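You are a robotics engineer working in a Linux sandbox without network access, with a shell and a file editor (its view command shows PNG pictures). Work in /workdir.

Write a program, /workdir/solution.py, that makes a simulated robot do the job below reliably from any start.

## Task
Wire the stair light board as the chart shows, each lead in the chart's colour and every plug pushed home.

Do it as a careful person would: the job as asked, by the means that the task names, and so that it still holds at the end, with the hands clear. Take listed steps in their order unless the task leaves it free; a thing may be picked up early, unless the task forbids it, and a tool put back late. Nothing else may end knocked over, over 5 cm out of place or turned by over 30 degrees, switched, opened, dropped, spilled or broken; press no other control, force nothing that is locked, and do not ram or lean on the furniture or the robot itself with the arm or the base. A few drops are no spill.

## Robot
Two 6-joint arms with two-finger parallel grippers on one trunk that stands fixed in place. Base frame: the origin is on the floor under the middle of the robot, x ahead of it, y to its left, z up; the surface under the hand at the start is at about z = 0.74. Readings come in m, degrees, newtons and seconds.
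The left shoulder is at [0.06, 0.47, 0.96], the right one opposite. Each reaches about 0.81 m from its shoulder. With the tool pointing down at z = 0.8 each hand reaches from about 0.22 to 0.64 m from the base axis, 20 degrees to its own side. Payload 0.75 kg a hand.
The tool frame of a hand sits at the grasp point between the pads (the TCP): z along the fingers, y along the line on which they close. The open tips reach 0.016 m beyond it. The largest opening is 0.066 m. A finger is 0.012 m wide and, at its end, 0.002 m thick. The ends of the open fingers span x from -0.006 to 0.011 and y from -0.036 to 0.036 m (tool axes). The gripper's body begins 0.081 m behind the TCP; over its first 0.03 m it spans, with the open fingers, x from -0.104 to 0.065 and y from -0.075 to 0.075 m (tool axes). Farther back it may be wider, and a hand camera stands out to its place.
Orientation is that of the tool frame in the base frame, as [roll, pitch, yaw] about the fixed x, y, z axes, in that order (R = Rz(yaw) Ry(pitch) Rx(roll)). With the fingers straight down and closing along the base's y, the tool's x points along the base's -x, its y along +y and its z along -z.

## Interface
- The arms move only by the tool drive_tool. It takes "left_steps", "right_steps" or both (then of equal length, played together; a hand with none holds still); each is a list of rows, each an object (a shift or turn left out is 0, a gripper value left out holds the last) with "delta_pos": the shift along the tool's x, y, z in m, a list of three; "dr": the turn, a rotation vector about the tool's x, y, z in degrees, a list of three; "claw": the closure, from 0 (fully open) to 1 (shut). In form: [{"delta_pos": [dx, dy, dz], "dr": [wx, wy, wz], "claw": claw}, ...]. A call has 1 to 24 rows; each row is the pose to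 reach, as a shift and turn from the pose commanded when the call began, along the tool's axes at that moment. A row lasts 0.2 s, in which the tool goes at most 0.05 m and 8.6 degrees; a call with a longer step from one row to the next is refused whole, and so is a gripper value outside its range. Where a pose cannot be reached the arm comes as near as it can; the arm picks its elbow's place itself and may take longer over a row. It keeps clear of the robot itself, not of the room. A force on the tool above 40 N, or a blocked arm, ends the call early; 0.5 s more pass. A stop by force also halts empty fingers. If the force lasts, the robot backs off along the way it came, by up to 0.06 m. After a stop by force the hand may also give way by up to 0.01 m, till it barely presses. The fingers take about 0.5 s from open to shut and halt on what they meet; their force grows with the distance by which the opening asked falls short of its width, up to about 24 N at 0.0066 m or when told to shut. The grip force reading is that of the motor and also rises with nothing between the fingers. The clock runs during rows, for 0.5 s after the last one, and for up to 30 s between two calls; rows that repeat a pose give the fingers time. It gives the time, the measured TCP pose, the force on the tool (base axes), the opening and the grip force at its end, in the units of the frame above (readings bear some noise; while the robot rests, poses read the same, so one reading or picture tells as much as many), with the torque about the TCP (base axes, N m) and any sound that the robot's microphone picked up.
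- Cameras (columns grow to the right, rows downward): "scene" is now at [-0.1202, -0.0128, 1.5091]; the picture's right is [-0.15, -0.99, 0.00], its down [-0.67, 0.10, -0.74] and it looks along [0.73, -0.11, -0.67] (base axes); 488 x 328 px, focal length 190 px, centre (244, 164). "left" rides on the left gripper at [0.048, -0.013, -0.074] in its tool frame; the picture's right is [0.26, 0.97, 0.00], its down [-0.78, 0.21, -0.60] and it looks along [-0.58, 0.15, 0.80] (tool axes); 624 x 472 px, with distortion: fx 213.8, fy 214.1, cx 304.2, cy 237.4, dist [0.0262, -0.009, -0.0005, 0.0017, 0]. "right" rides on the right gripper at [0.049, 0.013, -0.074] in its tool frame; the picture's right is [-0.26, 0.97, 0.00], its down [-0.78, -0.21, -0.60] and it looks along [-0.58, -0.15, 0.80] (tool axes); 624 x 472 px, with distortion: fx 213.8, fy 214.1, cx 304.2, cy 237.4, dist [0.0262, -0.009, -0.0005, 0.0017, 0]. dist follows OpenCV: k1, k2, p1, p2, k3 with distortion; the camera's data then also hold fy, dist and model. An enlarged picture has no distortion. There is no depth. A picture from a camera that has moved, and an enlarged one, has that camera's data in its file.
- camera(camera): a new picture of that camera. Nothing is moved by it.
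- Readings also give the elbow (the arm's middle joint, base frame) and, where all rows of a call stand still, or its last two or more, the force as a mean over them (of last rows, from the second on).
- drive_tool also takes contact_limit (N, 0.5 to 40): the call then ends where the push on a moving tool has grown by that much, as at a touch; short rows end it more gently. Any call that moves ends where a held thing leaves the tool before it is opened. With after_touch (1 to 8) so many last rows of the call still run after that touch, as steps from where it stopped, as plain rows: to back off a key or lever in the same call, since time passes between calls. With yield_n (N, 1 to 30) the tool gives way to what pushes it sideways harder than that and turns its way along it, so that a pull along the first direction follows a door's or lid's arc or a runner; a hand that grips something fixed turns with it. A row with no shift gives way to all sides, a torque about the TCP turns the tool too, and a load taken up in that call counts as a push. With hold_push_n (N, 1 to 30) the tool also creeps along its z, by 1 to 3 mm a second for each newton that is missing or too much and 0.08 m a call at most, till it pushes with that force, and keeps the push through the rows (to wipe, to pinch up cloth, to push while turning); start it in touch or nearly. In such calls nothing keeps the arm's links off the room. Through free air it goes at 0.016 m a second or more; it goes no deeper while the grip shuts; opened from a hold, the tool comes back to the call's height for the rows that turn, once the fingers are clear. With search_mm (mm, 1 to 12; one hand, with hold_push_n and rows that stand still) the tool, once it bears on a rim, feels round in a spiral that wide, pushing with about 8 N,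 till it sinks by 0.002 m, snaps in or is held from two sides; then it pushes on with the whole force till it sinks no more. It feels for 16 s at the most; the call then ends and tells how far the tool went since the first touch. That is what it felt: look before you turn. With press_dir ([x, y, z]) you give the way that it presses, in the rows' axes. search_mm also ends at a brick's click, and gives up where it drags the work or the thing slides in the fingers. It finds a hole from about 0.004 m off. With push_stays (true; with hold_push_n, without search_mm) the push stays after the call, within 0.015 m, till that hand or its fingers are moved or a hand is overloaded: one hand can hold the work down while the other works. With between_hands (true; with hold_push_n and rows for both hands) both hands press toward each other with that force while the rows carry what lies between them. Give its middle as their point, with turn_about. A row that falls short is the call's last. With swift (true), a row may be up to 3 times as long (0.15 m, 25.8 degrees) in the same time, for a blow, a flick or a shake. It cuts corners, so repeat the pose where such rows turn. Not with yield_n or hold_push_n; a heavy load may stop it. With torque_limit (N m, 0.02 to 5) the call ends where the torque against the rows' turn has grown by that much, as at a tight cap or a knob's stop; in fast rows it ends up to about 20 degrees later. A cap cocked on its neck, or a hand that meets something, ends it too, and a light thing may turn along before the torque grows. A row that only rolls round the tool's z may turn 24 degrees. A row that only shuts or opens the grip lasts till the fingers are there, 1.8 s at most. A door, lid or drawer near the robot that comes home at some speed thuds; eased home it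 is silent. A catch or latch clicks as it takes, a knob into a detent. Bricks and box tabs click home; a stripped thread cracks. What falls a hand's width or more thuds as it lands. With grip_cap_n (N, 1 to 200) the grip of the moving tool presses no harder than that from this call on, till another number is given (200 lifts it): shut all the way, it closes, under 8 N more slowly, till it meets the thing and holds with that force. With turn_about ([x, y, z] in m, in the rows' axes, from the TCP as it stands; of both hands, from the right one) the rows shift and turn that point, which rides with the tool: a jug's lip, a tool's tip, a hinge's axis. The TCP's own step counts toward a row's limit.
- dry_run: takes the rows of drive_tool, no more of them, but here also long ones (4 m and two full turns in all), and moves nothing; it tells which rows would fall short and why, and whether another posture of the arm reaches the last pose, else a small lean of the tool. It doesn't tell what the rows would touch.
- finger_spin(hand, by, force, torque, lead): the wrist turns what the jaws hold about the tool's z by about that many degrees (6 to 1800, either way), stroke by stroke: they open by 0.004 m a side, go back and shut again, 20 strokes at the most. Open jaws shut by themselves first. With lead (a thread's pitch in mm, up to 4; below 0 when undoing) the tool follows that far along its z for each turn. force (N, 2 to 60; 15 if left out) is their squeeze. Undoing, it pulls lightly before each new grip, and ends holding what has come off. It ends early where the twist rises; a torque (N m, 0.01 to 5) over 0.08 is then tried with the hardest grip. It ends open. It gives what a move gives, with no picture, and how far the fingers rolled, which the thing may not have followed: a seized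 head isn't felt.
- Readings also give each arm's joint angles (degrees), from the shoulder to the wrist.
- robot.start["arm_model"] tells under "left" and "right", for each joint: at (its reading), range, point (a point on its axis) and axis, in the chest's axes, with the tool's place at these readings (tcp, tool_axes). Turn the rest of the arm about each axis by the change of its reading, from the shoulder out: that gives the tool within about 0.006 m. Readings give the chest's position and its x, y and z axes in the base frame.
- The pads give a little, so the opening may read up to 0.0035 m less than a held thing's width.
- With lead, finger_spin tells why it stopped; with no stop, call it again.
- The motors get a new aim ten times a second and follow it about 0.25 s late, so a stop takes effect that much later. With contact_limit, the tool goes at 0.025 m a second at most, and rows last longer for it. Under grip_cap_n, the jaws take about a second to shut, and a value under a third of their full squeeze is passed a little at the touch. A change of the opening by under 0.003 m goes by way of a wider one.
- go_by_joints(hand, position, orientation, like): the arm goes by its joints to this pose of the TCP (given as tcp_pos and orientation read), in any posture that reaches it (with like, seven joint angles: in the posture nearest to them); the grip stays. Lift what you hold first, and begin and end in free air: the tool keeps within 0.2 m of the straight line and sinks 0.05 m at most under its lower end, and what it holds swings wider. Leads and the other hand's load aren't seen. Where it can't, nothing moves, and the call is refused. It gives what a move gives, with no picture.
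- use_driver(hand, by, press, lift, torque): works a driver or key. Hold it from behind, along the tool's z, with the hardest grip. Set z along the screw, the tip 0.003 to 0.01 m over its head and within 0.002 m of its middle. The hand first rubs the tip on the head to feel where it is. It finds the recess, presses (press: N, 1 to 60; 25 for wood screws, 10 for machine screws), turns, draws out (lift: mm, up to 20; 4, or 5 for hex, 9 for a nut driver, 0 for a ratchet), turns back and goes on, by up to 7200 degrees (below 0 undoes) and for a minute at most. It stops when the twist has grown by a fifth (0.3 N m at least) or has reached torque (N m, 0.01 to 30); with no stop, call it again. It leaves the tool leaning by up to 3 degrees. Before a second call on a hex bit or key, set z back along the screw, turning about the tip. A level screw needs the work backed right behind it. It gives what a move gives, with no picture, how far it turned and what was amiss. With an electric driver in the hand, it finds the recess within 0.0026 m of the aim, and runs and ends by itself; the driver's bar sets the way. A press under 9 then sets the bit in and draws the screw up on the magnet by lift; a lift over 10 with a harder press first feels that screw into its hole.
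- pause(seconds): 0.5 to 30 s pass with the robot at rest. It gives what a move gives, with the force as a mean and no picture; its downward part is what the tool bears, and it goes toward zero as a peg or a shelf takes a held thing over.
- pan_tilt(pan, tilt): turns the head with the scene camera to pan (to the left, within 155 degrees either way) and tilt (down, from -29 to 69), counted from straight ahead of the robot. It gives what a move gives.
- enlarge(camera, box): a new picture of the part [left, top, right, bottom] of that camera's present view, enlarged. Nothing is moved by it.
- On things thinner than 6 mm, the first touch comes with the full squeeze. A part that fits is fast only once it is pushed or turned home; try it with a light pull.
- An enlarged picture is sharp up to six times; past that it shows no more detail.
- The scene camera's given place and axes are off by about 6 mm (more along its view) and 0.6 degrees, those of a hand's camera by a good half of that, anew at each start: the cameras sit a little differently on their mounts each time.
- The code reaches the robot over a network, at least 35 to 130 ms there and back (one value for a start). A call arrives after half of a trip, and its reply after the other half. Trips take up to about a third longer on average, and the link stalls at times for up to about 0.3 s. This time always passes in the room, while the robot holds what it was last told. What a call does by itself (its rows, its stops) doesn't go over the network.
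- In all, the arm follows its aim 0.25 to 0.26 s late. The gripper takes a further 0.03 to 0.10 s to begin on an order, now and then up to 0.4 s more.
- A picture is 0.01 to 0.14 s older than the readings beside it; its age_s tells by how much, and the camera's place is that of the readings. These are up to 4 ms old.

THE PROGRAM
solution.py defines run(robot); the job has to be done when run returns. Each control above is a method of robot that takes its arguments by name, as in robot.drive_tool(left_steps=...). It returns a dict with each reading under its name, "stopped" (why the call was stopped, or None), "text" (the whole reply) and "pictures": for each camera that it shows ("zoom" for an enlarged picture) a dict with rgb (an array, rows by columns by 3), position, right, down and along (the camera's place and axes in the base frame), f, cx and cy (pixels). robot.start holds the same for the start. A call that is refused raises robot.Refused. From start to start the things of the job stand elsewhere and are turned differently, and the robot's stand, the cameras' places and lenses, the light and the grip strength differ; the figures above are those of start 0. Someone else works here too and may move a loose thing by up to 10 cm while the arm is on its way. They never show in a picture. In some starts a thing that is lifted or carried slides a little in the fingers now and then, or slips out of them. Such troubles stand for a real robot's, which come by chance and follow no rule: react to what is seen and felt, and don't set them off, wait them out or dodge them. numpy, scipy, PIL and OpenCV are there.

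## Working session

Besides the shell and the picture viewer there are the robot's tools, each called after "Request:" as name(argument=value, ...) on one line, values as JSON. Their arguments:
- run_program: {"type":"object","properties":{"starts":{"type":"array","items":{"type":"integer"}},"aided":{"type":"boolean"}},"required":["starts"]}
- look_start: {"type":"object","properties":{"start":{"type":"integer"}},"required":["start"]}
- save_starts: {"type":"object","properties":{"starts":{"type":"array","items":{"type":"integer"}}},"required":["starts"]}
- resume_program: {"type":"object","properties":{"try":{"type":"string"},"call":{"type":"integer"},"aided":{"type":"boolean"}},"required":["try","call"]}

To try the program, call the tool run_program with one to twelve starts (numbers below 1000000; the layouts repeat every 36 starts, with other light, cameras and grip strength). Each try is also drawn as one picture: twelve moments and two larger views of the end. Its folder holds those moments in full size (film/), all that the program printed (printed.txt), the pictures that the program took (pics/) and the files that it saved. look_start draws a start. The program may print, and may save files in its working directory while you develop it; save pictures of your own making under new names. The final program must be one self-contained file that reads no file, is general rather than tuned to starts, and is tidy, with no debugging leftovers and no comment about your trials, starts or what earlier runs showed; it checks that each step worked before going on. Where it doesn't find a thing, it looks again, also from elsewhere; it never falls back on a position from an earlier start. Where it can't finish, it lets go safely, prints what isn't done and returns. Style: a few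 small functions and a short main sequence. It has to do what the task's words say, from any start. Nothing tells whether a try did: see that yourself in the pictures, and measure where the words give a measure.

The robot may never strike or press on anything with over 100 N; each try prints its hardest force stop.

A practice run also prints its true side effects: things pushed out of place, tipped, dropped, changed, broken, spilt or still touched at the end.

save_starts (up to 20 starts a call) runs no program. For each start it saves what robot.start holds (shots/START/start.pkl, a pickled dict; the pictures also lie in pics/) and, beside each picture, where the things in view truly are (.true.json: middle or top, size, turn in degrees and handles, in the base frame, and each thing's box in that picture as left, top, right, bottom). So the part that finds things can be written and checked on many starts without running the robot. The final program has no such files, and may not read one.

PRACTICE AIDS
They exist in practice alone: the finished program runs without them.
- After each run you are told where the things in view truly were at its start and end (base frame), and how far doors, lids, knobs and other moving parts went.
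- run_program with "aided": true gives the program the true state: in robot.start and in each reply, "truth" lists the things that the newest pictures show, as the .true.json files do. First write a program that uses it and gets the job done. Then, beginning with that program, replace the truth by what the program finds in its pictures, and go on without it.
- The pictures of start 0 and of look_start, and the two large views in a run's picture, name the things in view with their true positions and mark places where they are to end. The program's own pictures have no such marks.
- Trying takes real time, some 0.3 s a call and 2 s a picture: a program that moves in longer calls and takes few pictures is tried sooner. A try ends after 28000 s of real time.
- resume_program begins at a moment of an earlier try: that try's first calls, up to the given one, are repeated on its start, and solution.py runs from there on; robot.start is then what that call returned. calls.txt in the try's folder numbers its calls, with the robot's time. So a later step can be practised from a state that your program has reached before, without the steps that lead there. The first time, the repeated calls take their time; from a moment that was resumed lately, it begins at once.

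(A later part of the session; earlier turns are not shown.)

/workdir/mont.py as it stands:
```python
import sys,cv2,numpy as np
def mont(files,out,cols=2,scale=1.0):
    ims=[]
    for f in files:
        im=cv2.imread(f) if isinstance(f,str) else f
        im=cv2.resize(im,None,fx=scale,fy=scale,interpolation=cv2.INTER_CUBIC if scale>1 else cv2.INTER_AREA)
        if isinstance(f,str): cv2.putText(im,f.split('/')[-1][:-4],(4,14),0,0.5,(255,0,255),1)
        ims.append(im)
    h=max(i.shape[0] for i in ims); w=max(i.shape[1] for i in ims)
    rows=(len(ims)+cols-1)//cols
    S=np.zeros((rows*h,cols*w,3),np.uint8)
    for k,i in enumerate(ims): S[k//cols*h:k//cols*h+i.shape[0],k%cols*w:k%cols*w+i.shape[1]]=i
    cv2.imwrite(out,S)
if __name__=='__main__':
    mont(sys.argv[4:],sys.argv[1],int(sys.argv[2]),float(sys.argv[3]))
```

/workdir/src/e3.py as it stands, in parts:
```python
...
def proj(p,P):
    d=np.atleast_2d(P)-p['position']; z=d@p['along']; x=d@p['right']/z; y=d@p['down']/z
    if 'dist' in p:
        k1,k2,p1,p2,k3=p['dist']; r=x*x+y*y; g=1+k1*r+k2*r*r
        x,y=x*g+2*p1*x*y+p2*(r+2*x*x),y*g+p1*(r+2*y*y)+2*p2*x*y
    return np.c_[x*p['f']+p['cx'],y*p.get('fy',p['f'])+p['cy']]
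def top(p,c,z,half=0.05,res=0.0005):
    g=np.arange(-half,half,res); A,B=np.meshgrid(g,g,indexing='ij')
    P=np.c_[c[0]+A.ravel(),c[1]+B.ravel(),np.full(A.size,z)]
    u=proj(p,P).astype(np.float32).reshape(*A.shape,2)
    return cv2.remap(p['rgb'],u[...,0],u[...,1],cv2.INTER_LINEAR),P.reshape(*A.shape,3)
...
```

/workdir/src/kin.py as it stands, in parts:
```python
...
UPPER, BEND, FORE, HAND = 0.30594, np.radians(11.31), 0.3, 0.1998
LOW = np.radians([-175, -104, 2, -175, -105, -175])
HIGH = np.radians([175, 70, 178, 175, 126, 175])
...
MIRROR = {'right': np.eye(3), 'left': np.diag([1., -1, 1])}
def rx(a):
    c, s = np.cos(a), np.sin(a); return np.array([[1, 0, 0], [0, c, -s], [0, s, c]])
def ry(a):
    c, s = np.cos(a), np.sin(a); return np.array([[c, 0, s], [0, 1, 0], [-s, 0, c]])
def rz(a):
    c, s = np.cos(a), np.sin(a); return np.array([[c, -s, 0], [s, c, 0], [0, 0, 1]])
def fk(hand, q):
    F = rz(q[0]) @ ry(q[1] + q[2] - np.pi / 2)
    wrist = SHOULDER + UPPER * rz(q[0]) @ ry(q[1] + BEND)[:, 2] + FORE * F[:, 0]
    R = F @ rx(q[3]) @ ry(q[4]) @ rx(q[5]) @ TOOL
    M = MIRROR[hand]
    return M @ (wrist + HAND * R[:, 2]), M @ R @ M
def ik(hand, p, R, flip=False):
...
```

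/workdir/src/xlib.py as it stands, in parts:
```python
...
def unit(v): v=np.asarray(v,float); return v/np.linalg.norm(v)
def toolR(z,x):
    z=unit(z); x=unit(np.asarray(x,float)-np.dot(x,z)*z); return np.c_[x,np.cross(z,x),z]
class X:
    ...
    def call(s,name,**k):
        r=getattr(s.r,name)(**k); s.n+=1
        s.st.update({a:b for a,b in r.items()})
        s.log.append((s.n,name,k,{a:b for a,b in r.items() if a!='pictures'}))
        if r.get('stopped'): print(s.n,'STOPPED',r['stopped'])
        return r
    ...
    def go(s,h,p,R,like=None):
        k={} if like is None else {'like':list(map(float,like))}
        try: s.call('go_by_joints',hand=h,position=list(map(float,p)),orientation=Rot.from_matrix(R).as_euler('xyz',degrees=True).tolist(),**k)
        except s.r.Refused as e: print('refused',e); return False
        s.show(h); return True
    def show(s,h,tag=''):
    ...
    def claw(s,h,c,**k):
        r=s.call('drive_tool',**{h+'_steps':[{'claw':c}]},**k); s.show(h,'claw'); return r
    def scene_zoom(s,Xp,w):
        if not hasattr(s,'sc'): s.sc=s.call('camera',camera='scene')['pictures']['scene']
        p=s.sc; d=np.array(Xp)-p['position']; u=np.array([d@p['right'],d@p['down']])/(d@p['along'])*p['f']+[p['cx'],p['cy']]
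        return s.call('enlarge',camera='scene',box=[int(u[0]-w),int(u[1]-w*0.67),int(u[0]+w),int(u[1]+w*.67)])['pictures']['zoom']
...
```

Request:
run_program(starts=[1,2,3,4], aided=true)

```text
start 1: the program ran to its end; ended at 6 s after 8 calls; force stops 0; side effects: none; picture: runs/007_start1/film.png
truly, at the start (base frame, m): red lead middle [0.521, 0.319, 0.743]; red plug middle [0.442, 0.348, 0.746], turned -95.0 degrees; red plug middle [0.438, 0.306, 0.746], turned -95.0 degrees; red lead middle [0.433, -0.257, 0.743]; red plug middle [0.37, -0.203, 0.746], turned -116.0 degrees; red plug middle [0.351, -0.24, 0.746], turned -116.0 degrees; yellow lead middle [0.628, 0.423, 0.743]; yellow plug middle [0.545, 0.412, 0.746], turned -68.0 degrees; yellow plug middle [0.561, 0.373, 0.746], turned -68.0 degrees; yellow lead middle [0.597, -0.166, 0.743]; yellow plug middle [0.517, -0.142, 0.746], turned -92.0 degrees; yellow plug middle [0.516, -0.184, 0.746], turned -92.0 degrees; red lead middle [0.59, 0.493, 0.743]; red plug middle [0.529, 0.551, 0.746], turned -119.0 degrees; red plug middle [0.509, 0.514, 0.746], turned -119.0 degrees; blue lead middle [0.591, -0.327, 0.743]
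truly, at the end (base frame, m): red lead middle [0.521, 0.319, 0.743]; red plug middle [0.442, 0.348, 0.746], turned -95.0 degrees; red plug middle [0.438, 0.306, 0.746], turned -95.0 degrees; red lead middle [0.433, -0.257, 0.743]; red plug middle [0.37, -0.203, 0.746], turned -116.0 degrees; red plug middle [0.351, -0.24, 0.746], turned -116.0 degrees; yellow lead middle [0.628, 0.423, 0.743]; yellow plug middle [0.545, 0.412, 0.746], turned -68.0 degrees; yellow plug middle [0.561, 0.373, 0.746], turned -68.0 degrees; yellow lead middle [0.597, -0.166, 0.743]; yellow plug middle [0.517, -0.142, 0.746], turned -92.0 degrees; yellow plug middle [0.516, -0.184, 0.746], turned -92.0 degrees; red lead middle [0.59, 0.493, 0.743]; red plug middle [0.529, 0.551, 0.746], turned -119.0 degrees; red plug middle [0.509, 0.514, 0.746], turned -119.0 degrees; blue lead middle [0.591, -0.327, 0.743]

start 2: the program ran to its end; ended at 6 s after 8 calls; force stops 0; side effects: none; picture: runs/007_start2/film.png
truly, at the start (base frame, m): red lead middle [0.56, 0.325, 0.743]; red plug middle [0.496, 0.351, 0.746], turned -89.0 degrees; red plug middle [0.497, 0.309, 0.746], turned -89.0 degrees; red lead middle [0.4, -0.249, 0.743]; red plug middle [0.337, -0.194, 0.746], turned -117.0 degrees; red plug middle [0.319, -0.231, 0.746], turned -117.0 degrees; yellow lead middle [0.485, 0.43, 0.743]; yellow plug middle [0.402, 0.432, 0.746], turned -77.0 degrees; yellow plug middle [0.411, 0.391, 0.746], turned -77.0 degrees; yellow lead middle [0.487, -0.17, 0.743]; yellow plug middle [0.407, -0.149, 0.746], turned -90.0 degrees; yellow plug middle [0.407, -0.191, 0.746], turned -90.0 degrees; red lead middle [0.392, 0.426, 0.743]; red plug middle [0.309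, 0.411, 0.746], turned -65.0 degrees; red plug middle [0.327, 0.373, 0.746], turned -65.0 degrees; blue lead middle [0.4, -0.321, 0.743]
truly, at the end (base frame, m): red lead middle [0.56, 0.325, 0.743]; red plug middle [0.496, 0.351, 0.746], turned -89.0 degrees; red plug middle [0.497, 0.309, 0.746], turned -89.0 degrees; red lead middle [0.4, -0.249, 0.743]; red plug middle [0.337, -0.194, 0.746], turned -117.0 degrees; red plug middle [0.319, -0.231, 0.746], turned -117.0 degrees; yellow lead middle [0.485, 0.43, 0.743]; yellow plug middle [0.402, 0.432, 0.746], turned -77.0 degrees; yellow plug middle [0.411, 0.391, 0.746], turned -77.0 degrees; yellow lead middle [0.487, -0.17, 0.743]; yellow plug middle [0.407, -0.149, 0.746], turned -90.0 degrees; yellow plug middle [0.407, -0.191, 0.746], turned -90.0 degrees; red lead middle [0.392, 0.426, 0.743]; red plug middle [0.309, 0.411, 0.746], turned -65.0 degrees; red plug middle [0.327, 0.373, 0.746], turned -65.0 degrees; blue lead middle [0.4, -0.321, 0.743]

start 3: the program ran to its end; ended at 6 s after 8 calls; force stops 0; side effects: none; picture: runs/007_start3/film.png
truly, at the start (base frame, m): red lead middle [0.482, 0.205, 0.743]; red plug middle [0.399, 0.198, 0.746], turned -71.0 degrees; red plug middle [0.412, 0.159, 0.746], turned -71.0 degrees; red lead middle [0.57, -0.389, 0.743]; yellow lead middle [0.636, 0.244, 0.743]; yellow plug middle [0.556, 0.252, 0.746], turned -79.0 degrees; yellow plug middle [0.558, 0.211, 0.746], turned -80.0 degrees; yellow lead middle [0.675, -0.297, 0.743]; yellow plug middle [0.592, -0.289, 0.746], turned -80.0 degrees; yellow plug middle [0.599, -0.33, 0.746], turned -80.0 degrees; red lead middle [0.479, 0.313, 0.743]; red plug middle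 [0.396, 0.323, 0.746], turned -82.0 degrees; red plug middle [0.402, 0.281, 0.746], turned -82.0 degrees; blue lead middle [0.461, -0.456, 0.743]; blue plug middle [0.388, -0.415, 0.746], turned -105.0 degrees; blue plug middle [0.377, -0.455, 0.746], turned -105.0 degrees
truly, at the end (base frame, m): red lead middle [0.482, 0.205, 0.743]; red plug middle [0.399, 0.198, 0.746], turned -71.0 degrees; red plug middle [0.412, 0.159, 0.746], turned -71.0 degrees; red lead middle [0.57, -0.389, 0.743]; red plug middle [0.488, -0.371, 0.746], turned -88.0 degrees; red plug middle [0.489, -0.413, 0.746], turned -88.0 degrees; yellow lead middle [0.636, 0.244, 0.743]; yellow plug middle [0.556, 0.252, 0.746], turned -79.0 degrees; yellow plug middle [0.558, 0.211, 0.746], turned -80.0 degrees; yellow lead middle [0.675, -0.297, 0.743]; yellow plug middle [0.592, -0.289, 0.746], turned -80.0 degrees; yellow plug middle [0.599, -0.33, 0.746], turned -80.0 degrees; red lead middle [0.479, 0.313, 0.743]; red plug middle [0.396, 0.323, 0.746], turned -82.0 degrees; red plug middle [0.402, 0.281, 0.746], turned -82.0 degrees; blue lead middle [0.461, -0.456, 0.743]

start 4: the program ran to its end; ended at 6 s after 8 calls; force stops 0; side effects: none; picture: runs/007_start4/film.png
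truly, at the start (base frame, m): red lead middle [0.505, 0.204, 0.743]; red plug middle [0.428, 0.238, 0.746], turned -99.0 degrees; red plug middle [0.422, 0.196, 0.746], turned -99.0 degrees; red lead middle [0.561, -0.351, 0.743]; red plug middle [0.478, -0.359, 0.746], turned -99.0 degrees; yellow lead middle [0.6, 0.317, 0.743]; yellow plug middle [0.517, 0.31, 0.746], turned -70.0 degrees; yellow plug middle [0.531, 0.27, 0.746], turned -70.0 degrees; yellow lead middle [0.473, -0.283, 0.743]; yellow plug middle [0.389, -0.286, 0.746], turned -73.0 degrees; yellow plug middle [0.401, -0.326, 0.746], turned -73.0 degrees; red lead middle [0.418, 0.39, 0.743]; red plug middle [0.345, 0.432, 0.746], turned -105.0 degrees; red plug middle [0.334, 0.391, 0.746], turned -105.0 degrees; blue lead middle [0.362, -0.353, 0.743]; blue plug middle [0.277, -0.363, 0.746], turned -52.0 degrees
truly, at the end (base frame, m): red lead middle [0.505, 0.204, 0.743]; red plug middle [0.428, 0.238, 0.746], turned -99.0 degrees; red plug middle [0.422, 0.196, 0.746], turned -99.0 degrees; red lead middle [0.561, -0.351, 0.743]; red plug middle [0.485, -0.318, 0.746], turned -99.0 degrees; red plug middle [0.478, -0.359, 0.746], turned -99.0 degrees; yellow lead middle [0.6, 0.317, 0.743]; yellow plug middle [0.517, 0.31, 0.746], turned -70.0 degrees; yellow plug middle [0.531, 0.27, 0.746], turned -70.0 degrees; yellow lead middle [0.473, -0.283, 0.743]; yellow plug middle [0.389, -0.286, 0.746], turned -73.0 degrees; yellow plug middle [0.401, -0.326, 0.746], turned -73.0 degrees; red lead middle [0.418, 0.39, 0.743]; red plug middle [0.345, 0.432, 0.746], turned -105.0 degrees; red plug middle [0.334, 0.391, 0.746], turned -105.0 degrees; blue lead middle [0.362, -0.353, 0.743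]
```

```bash
cd /workdir; cat > t3.py <<'E'
exec(open('src/xlib.py').read()); exec(open('src/kin.py').read()); exec(open('src/e3.py').read())
import json
from mont import mont
np.set_printoptions(precision=4,suppress=True,linewidth=200)
def load(f):
    p=json.load(open(f[:-4]+'.json')); p={k:(np.array(v) if isinstance(v,list) else v) for k,v in p.items()}; p['rgb']=cv2.imread(f)[:,:,::-1].copy(); return p
for s in (1,2,3,4):
    P,T=pickle.load(open(f'runs/007_start{s}/survey.pkl','rb')); print(s,[t for t in T if 'wiring' in t['name']])
p=load('runs/004_start0/pics/005_zoom.png')
def rect(p,c,yaw,z,res=0.0004):
    u=np.arange(-0.2,0.2,res); v=np.arange(0.14,-0.14,-res); U,V=np.meshgrid(u,v)
    a=np.radians(yaw); eu=np.array([np.cos(a),np.sin(a),0]); ev=np.array([-np.sin(a),np.cos(a),0])
    Pp=np.array([c[0],c[1],z])+U.reshape(-1,1)*eu+V.reshape(-1,1)*ev
    m=proj(p,Pp).astype(np.float32).reshape(*U.shape,2)
    return cv2.remap(p['rgb'],m[...,0],m[...,1],cv2.INTER_CUBIC)
im=rect(p,[0.501,-0.07],-86,0.776)
for k in range(-9,10):
    cv2.line(im,(500+k*50,0),(500+k*50,8),(255,0,255),1)
cv2.rectangle(im,(50,50),(950,650),(255,0,255),1)
cv2.imwrite('v/a.png',im[:,:,::-1])
E
python3 t3.py
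```

```text
1 []
2 []
3 []
4 []
```

View /workdir/v/a.png

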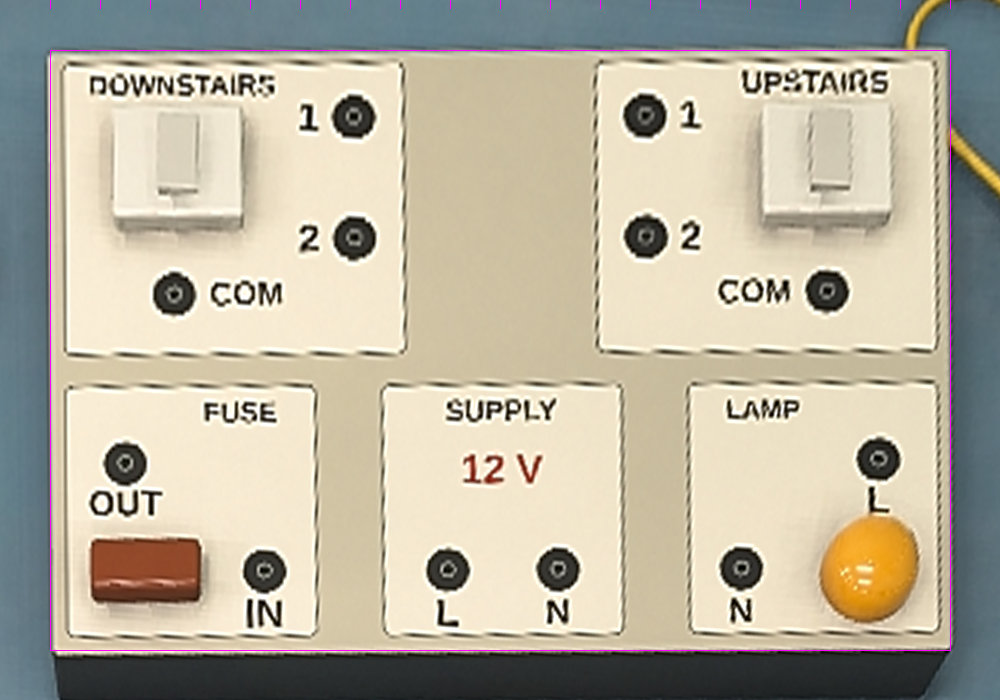

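```bash
cd /workdir; cat > src/e5.py <<'E'
def run(robot):
    x=X(robot)
    D=toolR([0,0,-1],[-1,0,0])
    x.go('right',[0.28,-0.60,1.05],D)
    x.go('left',[0.28,0.60,1.05],D)
    x.call('pan_tilt',pan=0,tilt=50)
    p=x.sc=x.call('camera',camera='scene')['pictures']['scene']
    c=[0.42,0,0.776]; Z=x.scene_zoom(c,0.32*p['f']/((np.array(c)-p['position'])@p['along']))
    im,P=top(Z,c,0.776,0.3,0.002); g=cv2.cvtColor(im,cv2.COLOR_RGB2HSV)
    m=cv2.morphologyEx(((g[...,2]>140)&(g[...,1]<70)).astype(np.uint8),cv2.MORPH_OPEN,np.ones((7,7)))
    n,l=cv2.connectedComponents(m); cs=[P[l==i].mean(0) for i in range(1,n) if (l==i).sum()>5000]; B=min(cs,key=lambda q:q[0]); print(B)
    rng=np.random.default_rng(1); out=[]
    for h,sg in (('left',1),('right',-1)):
        x.claw(h,0)
        k=0
        while k<16:
            az=rng.uniform(-np.pi,np.pi); beta=np.radians(rng.uniform(-42,52))
            f=np.array([np.cos(az),np.sin(az),0]); zt=np.sin(beta)*f+[0,0,-np.cos(beta)]
            R=toolR(zt,-f*np.cos(beta)+[0,0,-np.sin(beta)])
            look=R@unit([-0.33,0,0.9]); 
            if look[2]>-0.35: continue
            hgt=rng.uniform(0.13,0.2)
            cam=B+[rng.uniform(-.04,.04),sg*rng.uniform(0,.08),0]-look*hgt/-look[2]
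            p=cam-R@[0.048,0,-0.074]
            q=ik(h,p,R)
            if q is None or np.any(q<LOW+0.1) or np.any(q>HIGH-0.1) or q[4]<0.25 or q[2]<0.5 or p[2]<0.85 or p[0]<0.25 or p[0]>B[0]+0.08 or (p-0.2*zt)[0]>B[0]+0.08: continue
            if not x.go(h,p,R,np.insert(np.degrees(q),2,0)): continue
            x.call('pause',seconds=0.5)
            r=x.call('camera',camera=h); out.append((h,dict(x.st,pictures=None),r['pictures'][h])); k+=1
        x.go(h,[0.28,0.60*sg,1.05],D)
    pickle.dump((Z,B,out),open('cal.pkl','wb'))
E
cat src/xlib.py src/kin.py src/e3.py src/e5.py | sed 's/^        s.show(h); return True/        return True/' > solution.py
```

```text
(no output)
```

Request:
run_program(starts=[5,6,22])

```text
start 5: the program ran to its end; ended at 117 s after 105 calls; force stops 0; side effects: none; picture: runs/008_start5/film.png
truly, at the start (base frame, m): red lead middle [0.49, 0.25, 0.744]; red plug middle [0.407, 0.252, 0.746], turned -75.0 degrees; red plug middle [0.416, 0.21, 0.746], turned -78.0 degrees; red lead middle [0.522, -0.323, 0.743]; red plug middle [0.438, -0.325, 0.746], turned -72.0 degrees; red plug middle [0.451, -0.365, 0.746], turned -72.0 degrees; yellow lead middle [0.447, 0.294, 0.743]; yellow plug middle [0.38, 0.344, 0.746], turned -112.0 degrees; yellow plug middle [0.364, 0.305, 0.746], turned -112.0 degrees; yellow lead middle [0.589, -0.262, 0.743]; yellow plug middle [0.515, -0.248, 0.746], turned -83.0 degrees; yellow plug middle [0.52, -0.289, 0.746], turned -83.0 degrees; red lead middle [0.664, 0.443, 0.743]; red plug middle [0.594, 0.397, 0.746], turned -71.0 degrees; blue lead middle [0.64, -0.369, 0.743]; wiring board middle [0.426, -0.015, 0.767], turned -84.0 degrees
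truly, at the end (base frame, m): red lead middle [0.49, 0.25, 0.744]; red plug middle [0.407, 0.252, 0.746], turned -75.0 degrees; red plug middle [0.416, 0.21, 0.746], turned -78.0 degrees; red lead middle [0.522, -0.323, 0.743]; red plug middle [0.438, -0.325, 0.746], turned -72.0 degrees; red plug middle [0.451, -0.365, 0.746], turned -72.0 degrees; yellow lead middle [0.447, 0.294, 0.743]; yellow plug middle [0.364, 0.305, 0.746], turned -112.0 degrees; yellow lead middle [0.589, -0.262, 0.743]; yellow plug middle [0.515, -0.248, 0.746], turned -83.0 degrees; yellow plug middle [0.52, -0.289, 0.746], turned -83.0 degrees; blue lead middle [0.64, -0.369, 0.743]; blue plug middle [0.587, -0.433, 0.746], turned -54.0 degrees
[ 0.43888434 -0.00810999  0.776     ]
6 claw left 6.7 [0.2812, 0.6008, 1.0456] [-179.8, -0.5, 179.9] F [5.8, 2.1, 1.8] w 0.066 0.1 [-30.5, -18.9, 0.0, 112.3, -0.1, 87.2, -30.7]
56 claw right 66.8 [0.2792, -0.6, 1.0458] [179.6, -0.9, 179.8] F [0.7, -1.4, -0.5] w 0.0661 0.0 [-30.6, -19.0, 0.0, 112.3, -0.1, 87.6, -30.4]

start 6: the program ran to its end; ended at 133 s after 105 calls; force stops 0; side effects: none; picture: runs/008_start6/film.png
truly, at the start (base frame, m): red lead middle [0.453, 0.177, 0.743]; red plug middle [0.387, 0.224, 0.746], turned -118.0 degrees; red plug middle [0.368, 0.187, 0.746], turned -118.0 degrees; red lead middle [0.461, -0.352, 0.743]; red plug middle [0.385, -0.316, 0.746], turned -101.0 degrees; red plug middle [0.377, -0.357, 0.746], turned -101.0 degrees; yellow lead middle [0.531, 0.29, 0.743]; yellow plug middle [0.457, 0.328, 0.746], turned -102.0 degrees; yellow plug middle [0.448, 0.287, 0.746], turned -102.0 degrees; yellow lead middle [0.381, -0.285, 0.743]; yellow plug middle [0.302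, -0.261, 0.746], turned -95.0 degrees; yellow plug middle [0.298, -0.303, 0.746], turned -95.0 degrees; red lead middle [0.558, 0.443, 0.743]; blue lead middle [0.554, -0.483, 0.743]; blue plug middle [0.477, -0.449, 0.746], turned -128.0 degrees; wiring board middle [0.378, -0.033, 0.767], turned -89.0 degrees
truly, at the end (base frame, m): red lead middle [0.453, 0.177, 0.743]; red plug middle [0.387, 0.224, 0.746], turned -118.0 degrees; red plug middle [0.368, 0.187, 0.746], turned -118.0 degrees; red lead middle [0.461, -0.352, 0.743]; red plug middle [0.385, -0.316, 0.746], turned -101.0 degrees; red plug middle [0.377, -0.357, 0.746], turned -101.0 degrees; yellow lead middle [0.531, 0.29, 0.743]; yellow plug middle [0.457, 0.328, 0.746], turned -102.0 degrees; yellow plug middle [0.448, 0.287, 0.746], turned -102.0 degrees; yellow lead middle [0.381, -0.285, 0.743]; yellow plug middle [0.302, -0.261, 0.746], turned -95.0 degrees; yellow plug middle [0.298, -0.303, 0.746], turned -95.0 degrees; red lead middle [0.558, 0.443, 0.743]; blue lead middle [0.554, -0.483, 0.743]; blue plug middle [0.503, -0.416, 0.746], turned -128.0 degrees; blue plug middle [0.477, -0.449, 0.746], turned -128.0 degrees
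[ 0.38290057 -0.01500873  0.776     ]
6 claw left 7.2 [0.2809, 0.5989, 1.0455] [-179.5, -1.0, 179.9] F [5.1, 2.7, 3.8] w 0.066 0.0 [-30.2, -18.7, 0.0, 112.1, -0.1, 87.7, -30.3]
56 claw right 74.4 [0.279, -0.5993, 1.0457] [179.8, -0.7, -180.0] F [0.9, 0.0, 1.0] w 0.066 0.1 [-30.4, -19.2, 0.0, 112.6, -0.2, 87.4, -30.4]

start 22: the program ran to its end; ended at 118 s after 105 calls; force stops 0; side effects: none; picture: runs/008_start22/film.png
truly, at the start (base frame, m): red lead middle [0.478, 0.184, 0.743]; red plug middle [0.393, 0.194, 0.746], turned -77.0 degrees; red plug middle [0.403, 0.153, 0.746], turned -77.0 degrees; red lead middle [0.378, -0.349, 0.746]; red plug middle [0.292, -0.344, 0.746], turned -66.0 degrees; red plug middle [0.308, -0.383, 0.746], turned -66.0 degrees; yellow lead middle [0.577, 0.24, 0.743]; yellow plug middle [0.495, 0.256, 0.746], turned -86.0 degrees; yellow plug middle [0.497, 0.214, 0.746], turned -86.0 degrees; yellow lead middle [0.494, -0.372, 0.743]; yellow plug middle [0.41, -0.369, 0.746], turned -107.0 degrees; red lead middle [0.429, 0.287, 0.743]; red plug middle [0.345, 0.282, 0.746], turned -73.0 degrees; red plug middle [0.357, 0.242, 0.746], turned -73.0 degrees; blue lead middle [0.583, -0.445, 0.743]; wiring board middle [0.385, -0.061, 0.767], turned -93.0 degrees
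truly, at the end (base frame, m): red lead middle [0.478, 0.184, 0.743]; red plug middle [0.393, 0.194, 0.746], turned -77.0 degrees; red plug middle [0.403, 0.153, 0.746], turned -77.0 degrees; red lead middle [0.378, -0.349, 0.746]; red plug middle [0.292, -0.344, 0.746], turned -66.0 degrees; red plug middle [0.308, -0.383, 0.746], turned -66.0 degrees; yellow lead middle [0.577, 0.24, 0.743]; yellow plug middle [0.495, 0.256, 0.746], turned -86.0 degrees; yellow plug middle [0.497, 0.214, 0.746], turned -86.0 degrees; yellow lead middle [0.494, -0.372, 0.743]; yellow plug middle [0.422, -0.329, 0.746], turned -107.0 degrees; yellow plug middle [0.41, -0.369, 0.746], turned -107.0 degrees; red lead middle [0.429, 0.287, 0.743]; red plug middle [0.345, 0.282, 0.746], turned -73.0 degrees; red plug middle [0.357, 0.242, 0.746], turned -73.0 degrees; blue lead middle [0.583, -0.445, 0.743]
[ 0.38357154 -0.07283455  0.776     ]
6 claw left 7.2 [0.2819, 0.6001, 1.0453] [-179.6, -0.7, 179.9] F [6.5, 2.8, 2.2] w 0.0659 0.1 [-30.4, -18.6, 0.0, 112.1, 0.0, 87.4, -30.5]
56 claw right 68.0 [0.2794, -0.5996, 1.046] [179.7, -0.9, 179.9] F [0.9, -0.1, 0.0] w 0.0659 0.1 [-30.4, -19.0, 0.0, 112.2, -0.2, 87.7, -30.4]
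```

```bash
cd /workdir; cat > t4.py <<'E'
exec(open('src/xlib.py').read()); exec(open('src/kin.py').read()); exec(open('src/e3.py').read())
from scipy.optimize import least_squares
np.set_printoptions(precision=2,suppress=True,linewidth=200)
S=np.array([(-58,93),(-58,45),(58,93),(58,45),(-130,22),(130,22),(-150,-45),(150,-45),(-95,-88),(-22,-88),(22,-88),(95,-88)])/1000
S=np.c_[S,np.zeros(12)]
def rect(p,c,R,res=0.001,hu=0.26,hv=0.2):
    U,V=np.meshgrid(np.arange(-hu,hu,res),np.arange(-hv,hv,res))
    P=c+np.c_[U.ravel(),V.ravel()]@R[:,:2].T
    m=proj(p,P).astype(np.float32); d=(P-p['position']); m[(d@p['along'])<0.45*np.linalg.norm(d,axis=1)]=-5
    m=m.reshape(*U.shape,2)-0.5
    return cv2.remap(p['rgb'],m[...,0],m[...,1],cv2.INTER_LINEAR),U,V
def blobs(p,c,R,res=0.0005):
    im,U,V=rect(p,c,R,res); g=im.max(2).astype(np.float32)
    w=cv2.morphologyEx(g,cv2.MORPH_CLOSE,np.ones((61,61)))
    m=((g<0.6*w)&(w>90)).astype(np.uint8)
    m=cv2.morphologyEx(m,cv2.MORPH_OPEN,cv2.getStructuringElement(cv2.MORPH_ELLIPSE,(7,7)))
    out=[]
    for cn in cv2.findContours(m,cv2.RETR_EXTERNAL,cv2.CHAIN_APPROX_NONE)[0]:
        a=cv2.contourArea(cn)*res*res*1e6
        if 130<a<380:
            (x,y),(A,B),_=cv2.fitEllipse(cn)
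            if A/B>0.68 and abs(a/(np.pi/4*A*B*res*res*1e6)-1)<0.035: out.append([U[0,0]+x*res,V[0,0]+y*res,0,np.sqrt(A*B)*res])
    return np.array(out).reshape(-1,4)
def solve(p,c,R,gate=0.06):
    for it in range(4):
        b=blobs(p,c,R)
        if len(b)<4: return None
        best=None
        bb=b[:,:3]
        for i in range(len(b)):
            for j in range(12):
                sh=bb[i]-S[j]
                if np.linalg.norm(sh)>gate: continue
                d=np.linalg.norm(bb[:,None]-sh-S[None],axis=2); sc=np.exp(-(d.min(1)/0.015)**2).sum()-3*np.linalg.norm(sh)
                if best is None or sc>best[0]: best=(sc,d)
        if best is None: return None
        d=best[1]; ok=d.min(1)<(0.02 if it<2 else 0.005); idx=d.argmin(1)[ok]
        if ok.sum()<4: return None
        uv=proj(p,c+bb[ok]@R.T)
        f=lambda x:np.r_[(proj(p,c+x[:3]+S[idx]@(Rot.from_rotvec(x[3:]).as_matrix()@R).T)-uv).ravel(),x[3:]*0.3]
        r=least_squares(f,np.zeros(6),loss='soft_l1'); c=c+r.x[:3]; R=Rot.from_rotvec(r.x[3:]).as_matrix()@R
    return c,R,idx,uv,np.sqrt(np.mean(r.fun[:-3]**2)),bb[ok]-S[idx],b[ok,3]
if __name__=='__main__':
  res={}
  for s,tc,yaw in ((5,[0.426,-0.015],-84),(6,[0.378,-0.033],-89),(22,[0.385,-0.061],-93)):
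    Z,B,out=pickle.load(open(f'runs/008_start{s}/cal.pkl','rb'))
    c0=np.r_[tc,0.776]; R0=rz(np.radians(yaw))
    r=solve(Z,c0,R0); print(s,'scene',(r[0]-c0)*1000,Rot.from_matrix(r[1]@R0.T).as_rotvec(degrees=True),r[4],r[6].mean()*1000)
    if s==5: print(r[5][np.argsort(r[2])][:,:2].T*1000)
    res[s]=[]
    for h,st,p in out:
        r=solve(p,c0,R0)
        if r is None or r[4]>0.6: continue
        # true = E(read)
        E=R0@r[1].T; tcp=np.array(st[h+'_tcp_pos']); true=c0+E@(tcp-r[0])
        Rt=Rot.from_euler('xyz',st[h+'_orientation'],degrees=True).as_matrix()
        res[s].append((h,st,p,r))
        if s!=22: print(h[0],np.delete(st[h+'_joint angles'],2).round(0),'dp',(true-tcp)*1000,'dR',Rot.from_matrix(E).as_rotvec(degrees=True),len(r[2]),round(r[4],2))
  pickle.dump(res,open('cal_res.pkl','wb'))
E
python3 t4.py
```

```text
5 scene [4.93 2.53 4.21] [ 0.47 -0.1  -0.34] 0.115033252352668 16.462909679257415
[[ 0.01 -0.04  0.05  0.1  -0.1  -0.02 -0.02  0.03  0.08  0.02 -0.   -0.11]
 [-0.08 -0.38 -0.09 -0.37  0.49  0.45  0.11  0.19 -0.09 -0.11 -0.14 -0.03]]
l [ 68.  15. 111. -42.  34.  71.] dp [-2.59  4.31 -0.21] dR [-0.45  0.98  2.05] 11 0.11
l [ 39.  44.  65.  13.  63. 124.] dp [4.3  2.02 4.22] dR [-0.95  1.45  1.57] 6 0.32
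l [ 53.  52.  47.  -6.  88. 134.] dp [1.95 0.85 2.93] dR [-1.08  1.14  1.34] 6 0.26
l [  60.   33.   94.  -43.   27. -115.] dp [2.   8.6  1.66] dR [-0.64  1.35  1.82] 9 0.31
l [55. 36. 71. -5. 71. 59.] dp [-1.97 -0.56  2.18] dR [-0.58  0.82  1.63] 8 0.15
l [ 45.  48.  47.   3.  85. -81.] dp [-1.03  2.98  4.  ] dR [-1.09  1.07  1.25] 10 0.46
l [ 48.  52.  42.   1.  88. 103.] dp [2.85 0.69 3.38] dR [-1.23  1.55  1.31] 5 0.25
l [ 47.  53.  47.   2.  73. -10.] dp [-1.2   1.62  3.93] dR [-0.88  1.14  1.29] 6 0.19
l [ 42.  30.  79.   6.  62. -28.] dp [-2.82  1.6   4.39] dR [-1.05  0.71  1.78] 9 0.23
l [  49.   51.   50.    4.   80. -104.] dp [-0.02  4.04  3.51] dR [-1.16  1.11  1.6 ] 8 0.47
l [ 48.  48.  56.   7.  67. 148.] dp [2.18 3.08 4.9 ] dR [-1.15  0.66  1.51] 7 0.45
l [  54.   38.   72.  -15.   53. -140.] dp [1.5  5.78 2.33] dR [-0.88  1.48  1.46] 8 0.29
l [ 17.  18. 105.  45.  53. -96.] dp [-0.39  4.8   6.69] dR [-1.26  0.44  2.33] 7 0.14
l [ 50.  22. 105.  -1.  25.   1.] dp [-2.17  4.02  2.71] dR [-0.79  0.72  2.33] 8 0.19
r [ 35.  38.  66.  14.  73. -74.] dp [ 2.22 -2.7   2.92] dR [ 1.03  2.26 -1.35] 9 0.25
r [ 68.  24.  95. -33.  48.  73.] dp [  3.19 -11.15  -3.93] dR [-0.2   2.04 -2.79] 10 0.09
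r [ 64.  54.  45. -22.  83.  92.] dp [ 0.56 -8.88 -3.01] dR [ 0.22  2.5  -1.76] 7 0.18
r [34. 41. 76. 44. 65. 81.] dp [ 2.34 -2.48  6.82] dR [ 2.1   2.19 -1.47] 9 0.55
r [44. 36. 83.  1. 48. -4.] dp [ 1.77 -6.59  0.06] dR [ 0.6   2.35 -2.32] 5 0.31
r [47. 37. 73. -2. 66. 27.] dp [ 0.88 -7.8   0.58] dR [ 1.7   3.16 -2.02] 4 0.07
r [ 74.  38.  78. -39.  70. 105.] dp [  2.14 -12.09  -4.09] dR [-0.21  1.91 -2.68] 8 0.12
r [ 44.  37.  80.  11.  48. 147.] dp [ 0.33 -3.47  1.43] dR [ 1.17  1.9  -1.9 ] 6 0.35
r [49. 45. 58.  1. 79. 70.] dp [-0.61 -6.01  0.9 ] dR [ 1.    2.81 -1.65] 6 0.31
r [ 49.  48.  54.   4.  71. 154.] dp [ 0.07 -3.9   0.97] dR [ 1.11  2.4  -1.51] 7 0.39
r [44. 60. 29. 13. 95. 79.] dp [ 0.25 -6.16  3.5 ] dR [ 1.37  2.86 -0.75] 8 0.25
r [49. 49. 52.  3. 83. 71.] dp [-0.46 -5.89  1.62] dR [ 1.02  2.84 -1.53] 6 0.3
r [ 50.  49.  55.   4.  75. 136.] dp [-1.22 -4.45  0.75] dR [ 0.89  2.44 -1.49] 4 0.01
r [50. 49. 47. -2. 85. 79.] dp [-0.18 -6.65  0.78] dR [ 1.02  2.99 -1.45] 7 0.26
r [50. 42. 72. -7. 59. 32.] dp [ 1.42 -7.41 -0.88] dR [ 0.46  2.6  -2.42] 5 0.2
r [ 62.  49.  54. -27.  80. -82.] dp [ 2.39 -7.13 -2.96] dR [ 0.11  1.86 -2.12] 8 0.34
6 scene [ 5.25 13.01 -6.01] [ 0.77  0.36 -0.09] 0.11735983842375289 16.712459805993845
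l [ 76.  13. 113. -45.  38.  81.] dp [ 1.74  1.45 -5.15] dR [-2.15  2.42  2.74] 11 0.12
l [ 43.  36.  79.  14.  56. 126.] dp [-2.15  0.39 -2.89] dR [-2.13  0.74  3.53] 6 0.33
l [ 58.  45.  60.  -6.  82. 140.] dp [-4.85  2.78 -4.91] dR [-2.59  0.86  2.83] 5 0.25
l [  66.   30.  100.  -49.   29. -104.] dp [-1.87  0.19 -6.4 ] dR [-2.24  1.7   3.03] 9 0.41
l [61. 31. 80. -6. 68. 66.] dp [-0.97  1.05 -5.17] dR [-2.27  1.25  3.08] 8 0.15
l [ 50.  39.  64.   3.  78. -76.] dp [-2.22 -4.68 -3.57] dR [-1.78  1.08  2.94] 9 0.31
l [46. 35. 80. 20. 64. 94.] dp [-2.29 -0.1  -3.2 ] dR [-2.08  0.91  3.64] 4 0.01
l [ 53.  43.  58.   2.  80. 108.] dp [-3.17  2.53 -4.03] dR [-2.83  0.77  2.85] 4 0.28
l [52. 44. 63.  1. 64. -5.] dp [ 2.57 -1.81 -3.02] dR [-2.08  1.59  2.92] 6 0.22
l [ 55.  51.  50.  -6.  82. -77.] dp [-2.57 -3.24 -5.27] dR [-2.04  0.76  2.79] 8 0.45
l [ 47.  24.  90.   5.  58. -23.] dp [ 0.78 -3.05 -2.88] dR [-2.03  1.12  3.39] 9 0.23
l [  54.   44.   65.    4.   73. -100.] dp [-3.24 -4.73 -3.55] dR [-1.73  1.03  3.27] 7 0.43
l [ 53.  40.  69.   7.  60. 153.] dp [-3.99 -0.54 -2.96] dR [-2.3   0.49  3.15] 6 0.18
l [  59.   34.   80.  -18.   51. -132.] dp [-2.16 -1.2  -5.24] dR [-2.19  1.46  2.89] 8 0.29
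l [ 54.  54.  44.   6.  82. 104.] dp [-1.37  1.68 -3.37] dR [-2.52  1.41  2.97] 8 0.31
l [  15.   23.  107.   50.   63. -118.] dp [ 3.39 -3.18  1.75] dR [-0.74  0.81  3.91] 9 0.12
r [ 38.  28.  83.  15.  66. -72.] dp [ 3.01 -1.66 -0.78] dR [-0.76 -1.65 -0.02] 10 0.26
r [ 74.  20. 102. -35.  50.  81.] dp [-10.98   3.93   0.09] dR [ 1.14 -1.5   1.18] 11 0.1
r [ 69.  46.  61. -23.  78. 100.] dp [-10.64   6.75  -0.22] dR [ 0.68 -2.22  0.64] 7 0.16
r [38. 32. 92. 47. 58. 77.] dp [-8.25  4.38  0.72] dR [-1.57 -1.26  0.21] 9 0.43
r [48. 28. 96. -0. 42.  1.] dp [-5.2 -0.7  0.5] dR [ 0.17 -1.85  0.58] 7 0.36
r [51. 29. 87. -3. 60. 32.] dp [-6.92 -0.27  0.9 ] dR [ 0.45 -2.37  0.48] 5 0.15
r [ 80.  34.  85. -39.  71. 111.] dp [-11.14   6.74  -1.04] dR [ 1.25 -1.69  1.25] 11 0.09
r [ 49.  30.  93.  10.  42. 151.] dp [-4.69 10.8   3.47] dR [-0.27 -2.1   0.58] 6 0.2
r [ 46.  52.  47.  11. 101.  31.] dp [-7.55  0.17  1.11] dR [-0.89 -2.93 -0.14] 7 0.14
r [53. 37. 73.  1. 72. 74.] dp [-8.76  4.55  0.52] dR [-0.32 -2.45  0.23] 8 0.3
r [ 53.  39.  72.   3.  63. 159.] dp [-3.83 10.57  2.34] dR [ 0.12 -1.94  0.07] 6 0.3
r [ 53.  53.  46.  -1.  86. 162.] dp [-2.18 10.89  0.26] dR [-0.18 -1.64 -0.22] 6 0.3
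r [  50.   40.   68.    1.   77. -167.] dp [2.83 9.94 0.32] dR [-0.44 -1.66  0.17] 5 0.44
r [48. 44. 59. 14. 80. 79.] dp [-8.27  5.57  0.7 ] dR [-1.03 -2.07 -0.11] 7 0.32
r [54. 39. 70.  3. 74. 74.] dp [-9.06  4.52  0.59] dR [-0.43 -2.44  0.17] 7 0.17
r [ 54.  39.  72.   4.  67. 139.] dp [-5.99 10.11  1.3 ] dR [-0.06 -2.15  0.16] 7 0.27
22 scene [ -1.74 -14.68  -4.81] [-0.73  0.46  0.23] 0.12106326690022202 16.307548065054885/workdir/t4.py:9: RuntimeWarning: overflow encountered in cast
  m=proj(p,P).astype(np.float32); d=(P-p['position']); m[(d@p['along'])<0.45*np.linalg.norm(d,axis=1)]=-5
```

```bash
cd /workdir; cat > t5.py <<'E'
from t4 import *
res=pickle.load(open('cal_res.pkl','rb'))
views=[(s,)+v for s in res for v in res[s]]
# socket bundle adjustment (free pose per view)
sym=lambda x:np.c_[np.array([(-58,93),(-x[0],x[1]),(58,93),(x[0],x[1]),(-x[2],x[3]),(x[2],x[3]),(-x[4],x[5]),(x[4],x[5]),(-x[6],-88),(-x[7],x[8]),(x[7],x[8]),(x[6],-88)])/1000,np.zeros(12)]
def f(x,df=0):
    Sx=sym(x); o=[]
    for s,h,st,p,r in views:
        c,R,idx,uv=r[:4]
        if len(idx)<6: continue
        K=np.array([[p['f']*(1+x[9]/100),0,p['cx']+x[10]],[0,p['fy']*(1+x[9]/100),p['cy']+x[11]],[0,0,1]])
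        Rc=np.array([p['right'],p['down'],p['along']])
        ok,rv,tv=cv2.solvePnP(Sx[idx],uv,K,np.array(p['dist']),cv2.Rodrigues(Rc@R)[0],(Rc@(c-p['position'])).reshape(3,1),True)
        o.append((cv2.projectPoints(Sx[idx],rv,tv,K,np.array(p['dist']))[0][:,0]-uv).ravel())
    return np.concatenate(o)
r=least_squares(f,[58,45,130,22,150,-45,95,22,-88,0,0,0],x_scale=1,diff_step=None,jac='3-point',loss='soft_l1',f_scale=0.2) if 0 else None
x=np.array([58,45,130,22,150,-45,95,22,-88,0,0,0.])
for it in range(3):
    f0=f(x); J=np.array([(f(x+0.1*e)-f0)/0.1 for e in np.eye(12)]).T; x=x-np.linalg.lstsq(J,f0,rcond=None)[0]
print(x,f0.std())
E
python3 t5.py
```

```text
[ 58.23  44.73 130.62  22.65 150.78 -44.73  95.49  22.1  -87.96   0.23   0.     0.45] 0.10408138479597033
```

```bash
cd /workdir; sed -i 's/(-58,93),(-58,45),(58,93),(58,45)/(-58,92),(-58,44),(58,92),(58,44)/' t4.py; python3 t4.py 2>&1 | grep scene; cat > t6.py <<'E'
from t4 import *
res=pickle.load(open('cal_res.pkl','rb'))
rv=lambda w:Rot.from_rotvec(w).as_matrix()
def campose(h,st,p,dq,mt,sag=np.zeros(6)):
    Rt=Rot.from_euler('xyz',st[h+'_orientation'],degrees=True).as_matrix(); t=np.array(st[h+'_tcp_pos'])
    q=ik(h,t,Rt)
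    Rc=np.array([p['right'],p['down'],p['along']]).T
    Rm=Rt.T@Rc; tm=Rt.T@(p['position']-t)
    # gravity levers
    F=rz(q[0])@ry(q[1]+q[2]-np.pi/2); W=F@rx(q[3]); ax=[None,rz(q[0])[:,1],rz(q[0])[:,1],F[:,0],W[:,1]]
    zt=MIRROR[h]@Rt[:,2]; lv=np.array([0,np.sin(q[1]+BEND)+0.8*np.sin(q[1]+q[2])+0.15*np.cross(zt,[0,0,-1])@ax[1],np.sin(q[1]+q[2])+0.2*np.cross(zt,[0,0,-1])@ax[1],np.cross(zt,[0,0,-1])@ax[3],np.cross(zt,[0,0,-1])@ax[4],0])
    t2,R2=fk(h,q+dq+sag*lv)
    return t2+R2@(tm+mt[:3]),R2@rv(mt[3:])@Rm,tm,Rm
for s,tc,yaw in ((5,[0.426,-0.015],-84),(6,[0.378,-0.033],-89),(22,[0.385,-0.061],-93)):
  for use_sag in (0,1):
    def f(x,raw=False):
        o=[]
        for h,st,p,r in res[s]:
            if len(r[2])<6: continue
            y=x[4:22] if h=='left' else x[22:40]
            pos,Rc,tm,Rm=campose(h,st,p,np.radians(y[:6]),np.r_[y[6:9]/1000,np.radians(y[9:12])],np.radians(y[12:])*use_sag)
            Rc0=np.array([p['right'],p['down'],p['along']]).T
            c=np.r_[tc,0.776]+x[:3]/1000; R=rz(np.radians(yaw+x[3]))
            cb=r[1].T@(p['position']-r[0]); Rb=r[1].T@Rc0
            o.append(np.r_[(c+R@cb-pos)*1000,Rot.from_matrix(R@Rb@Rc.T).as_rotvec(degrees=True)*3])
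        if raw: return np.array(o)
        pr=np.r_[[2]*6,[2]*3,[0.3]*3,[1]*6]
        return np.r_[np.ravel(o),x[:4]/[.5,.5,1,.3],x[4:22]/pr,x[22:]/pr]
    r=least_squares(f,np.zeros(40)); o=f(r.x,True)
    print(s,use_sag,'rms mm',o[:,:3].std(0),'deg',o[:,3:].std(0)/3,'board',r.x[:4]); print('  L',r.x[4:22]); print('  R',r.x[22:])
  for h in ('left','right'):
    v=[v for v in res[s] if v[0]==h][0]; print(campose(h,v[1],v[2],np.zeros(6),np.zeros(6))[2]*1000,v[2]['f'],v[2]['cx'],v[2]['dist'])
E
python3 t6.py
```

```text
5 scene [5.05 2.55 4.5 ] [ 0.57 -0.49 -0.3 ] 0.03151581959410384 16.426301395337195
6 scene [ 5.4  13.03 -5.74] [ 0.8  -0.06 -0.08] 0.03002677171022943 16.69353742613065
22 scene [ -1.6  -14.66  -4.52] [-0.74  0.05  0.25] 0.028901904128909993 16.262517981528045
5 0 rms mm [0.3  0.3  0.24] deg [0.08 0.08 0.02] board [-0.06 -0.25  0.1  -0.11]
  L [-0.66 -0.36  0.56  1.6  -0.19  0.38  0.46 -2.35 -2.37 -0.15 -0.09  0.03  0.   -0.   -0.    0.    0.    0.  ]
  R [-1.23 -0.11  0.04  2.45  1.16 -0.12  0.07 -1.79  0.59 -0.03  0.22  0.03  0.    0.    0.    0.    0.    0.  ]
5 1 rms mm [0.29 0.27 0.21] deg [0.06 0.04 0.04] board [-0.03 -0.19  0.2  -0.1 ]
  L [-0.66 -0.45  0.47  1.6  -0.21  0.39  0.48 -2.35 -2.42 -0.15 -0.08  0.03  0.    0.05  0.11 -0.16  0.14  0.  ]
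  R [-1.22 -0.01  0.2   2.47  1.14 -0.12  0.04 -1.8   0.24 -0.04  0.21  0.03 -0.   -0.04 -0.18 -0.33 -0.25  0.  ]
[ 48.18 -12.49 -73.47] 213.8 304.2 [ 0.03 -0.01 -0.    0.    0.  ]
[ 48.82  11.56 -73.81] 213.8 304.2 [ 0.03 -0.01 -0.    0.    0.  ]
6 0 rms mm [0.26 0.64 0.33] deg [0.07 0.07 0.06] board [ 1.34 -0.35  0.91 -0.11]
  L [-0.63 -0.67  0.89  2.21 -1.23  1.57 -2.65  1.9   5.29  0.18  0.15 -0.06 -0.    0.   -0.   -0.   -0.    0.  ]
  R [ 1.02 -0.19  0.23 -1.74 -1.11  1.39  5.9  -2.2  -0.91  0.07 -0.14  0.1   0.    0.    0.    0.    0.    0.  ]
6 1 rms mm [0.26 0.6  0.25] deg [0.1  0.05 0.06] board [ 1.19 -0.29  1.07 -0.12]
  L [-0.63 -0.88  0.38  2.22 -1.26  1.57 -2.61  1.9   5.15  0.17  0.15 -0.06  0.    0.11  0.62  0.03 -0.29  0.  ]
  R [ 1.04 -0.45  0.05 -1.73 -1.08  1.41  5.91 -2.14 -0.72  0.06 -0.15  0.1   0.    0.15  0.2   0.26 -0.01  0.  ]
[ 47.88 -12.83 -73.71] 213.8 304.2 [ 0.03 -0.01 -0.    0.    0.  ]
[ 49.32  12.4  -73.97] 213.8 304.2 [ 0.03 -0.01 -0.    0.    0.  ]
22 0 rms mm [0.35 0.52 0.66] deg [0.13 0.14 0.06] board [-0.43 -0.34 -0.16  0.94]
  L [-1.09 -0.18  0.12  2.23  1.54  0.32 -0.86  1.62  2.15  0.38  0.   -0.03 -0.   -0.    0.   -0.   -0.   -0.  ]
  R [ 1.42  0.34  0.15 -3.93 -0.68  1.67 -3.22 -0.86 -0.9  -0.16 -0.15  0.04  0.    0.    0.    0.    0.    0.  ]
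22 1 rms mm [0.33 0.49 0.65] deg [0.11 0.14 0.05] board [-0.35 -0.35 -0.19  0.94]
  L [-1.09 -0.04  0.21  2.24  1.57  0.3  -0.89  1.64  1.99  0.37  0.01 -0.03 -0.   -0.07 -0.13 -0.08 -0.26 -0.  ]
  R [ 1.41  0.4   0.36 -3.93 -0.75  1.66 -3.26 -0.89 -1.2  -0.15 -0.16  0.04  0.   -0.02 -0.23 -0.36 -0.3   0.  ]
[ 48.38 -12.96 -73.73] 213.8 304.2 [ 0.03 -0.01 -0.    0.    0.  ]
[ 49.31  13.6  -74.17] 213.8 304.2 [ 0.03 -0.01 -0.    0.    0.  ]
```

```bash
cd /workdir; cat > t7.py <<'E'
from t4 import *
import json
def load(f):
    p=json.load(open(f[:-4]+'.json')); p={k:(np.array(v) if isinstance(v,list) else v) for k,v in p.items()}; p['rgb']=cv2.imread(f)[:,:,::-1].copy(); return p
np.set_printoptions(precision=4)
p=load('runs/004_start0/pics/004_scene.png'); col=p['rgb'][:,150].astype(int)
import glob
for f in sorted(glob.glob('runs/007_start*/pics/*_scene.png'))[1::2]:
    p=load(f); g=p['rgb'][:,244-60].astype(int); v=np.max(np.nonzero((g[:290,2]-g[:290,0])>25)[0])+1
    r=p['along']+p['down']*(v-p['cy'])/p['f']
    print(f,v,[ (p['position']+r*(z-p['position'][2])/r[2])[0].round(3) for z in (0.74,0.776,0.833)],p['position'])
p=load('runs/006_start16/pics/025_left.png')
for uv in ((160,22),(440,198)):
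    r=p['along']+p['down']*(uv[1]-p['cy'])/p['f']+p['right']*(uv[0]-p['cx'])/p['f']
    print([ (p['position']+r*(z-p['position'][2])/r[2]).round(3) for z in (0.8,0.833,0.86)])
a=cv2.imread('runs/004_start0/pics/015_zoom.png')[90:400,110:300]; b=cv2.imread('runs/006_start16/pics/036_zoom.png')[150:460,170:360]; c=cv2.imread('runs/006_start16/pics/026_zoom.png')[150:460,170:360]
cv2.imwrite('v/a.png',cv2.resize(np.hstack([a,b,c]),None,fx=2.5,fy=2.5,interpolation=cv2.INTER_NEAREST))
print(load('runs/004_start0/pics/015_zoom.png')['f'],load('runs/006_start16/pics/036_zoom.png')['f'])
E
python3 t7.py
```

```text
runs/007_start1/pics/005_scene.png 224 [np.float64(0.225), np.float64(0.208), np.float64(0.182)] [-0.1262  0.      1.4977]
runs/007_start2/pics/005_scene.png 224 [np.float64(0.232), np.float64(0.215), np.float64(0.188)] [-0.1262 -0.0002  1.4977]
runs/007_start3/pics/005_scene.png 208 [np.float64(0.257), np.float64(0.238), np.float64(0.21)] [-0.1263 -0.0001  1.4975]
runs/007_start4/pics/005_scene.png 227 [np.float64(0.224), np.float64(0.207), np.float64(0.181)] [-0.1262  0.0001  1.4978]
[array([ 0.115, -0.096,  0.8  ]), array([ 0.139, -0.068,  0.833]), array([ 0.159, -0.046,  0.86 ])]
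[array([0.158, 0.432, 0.8  ]), array([0.178, 0.407, 0.833]), array([0.194, 0.387, 0.86 ])]
671.4 783.7
```

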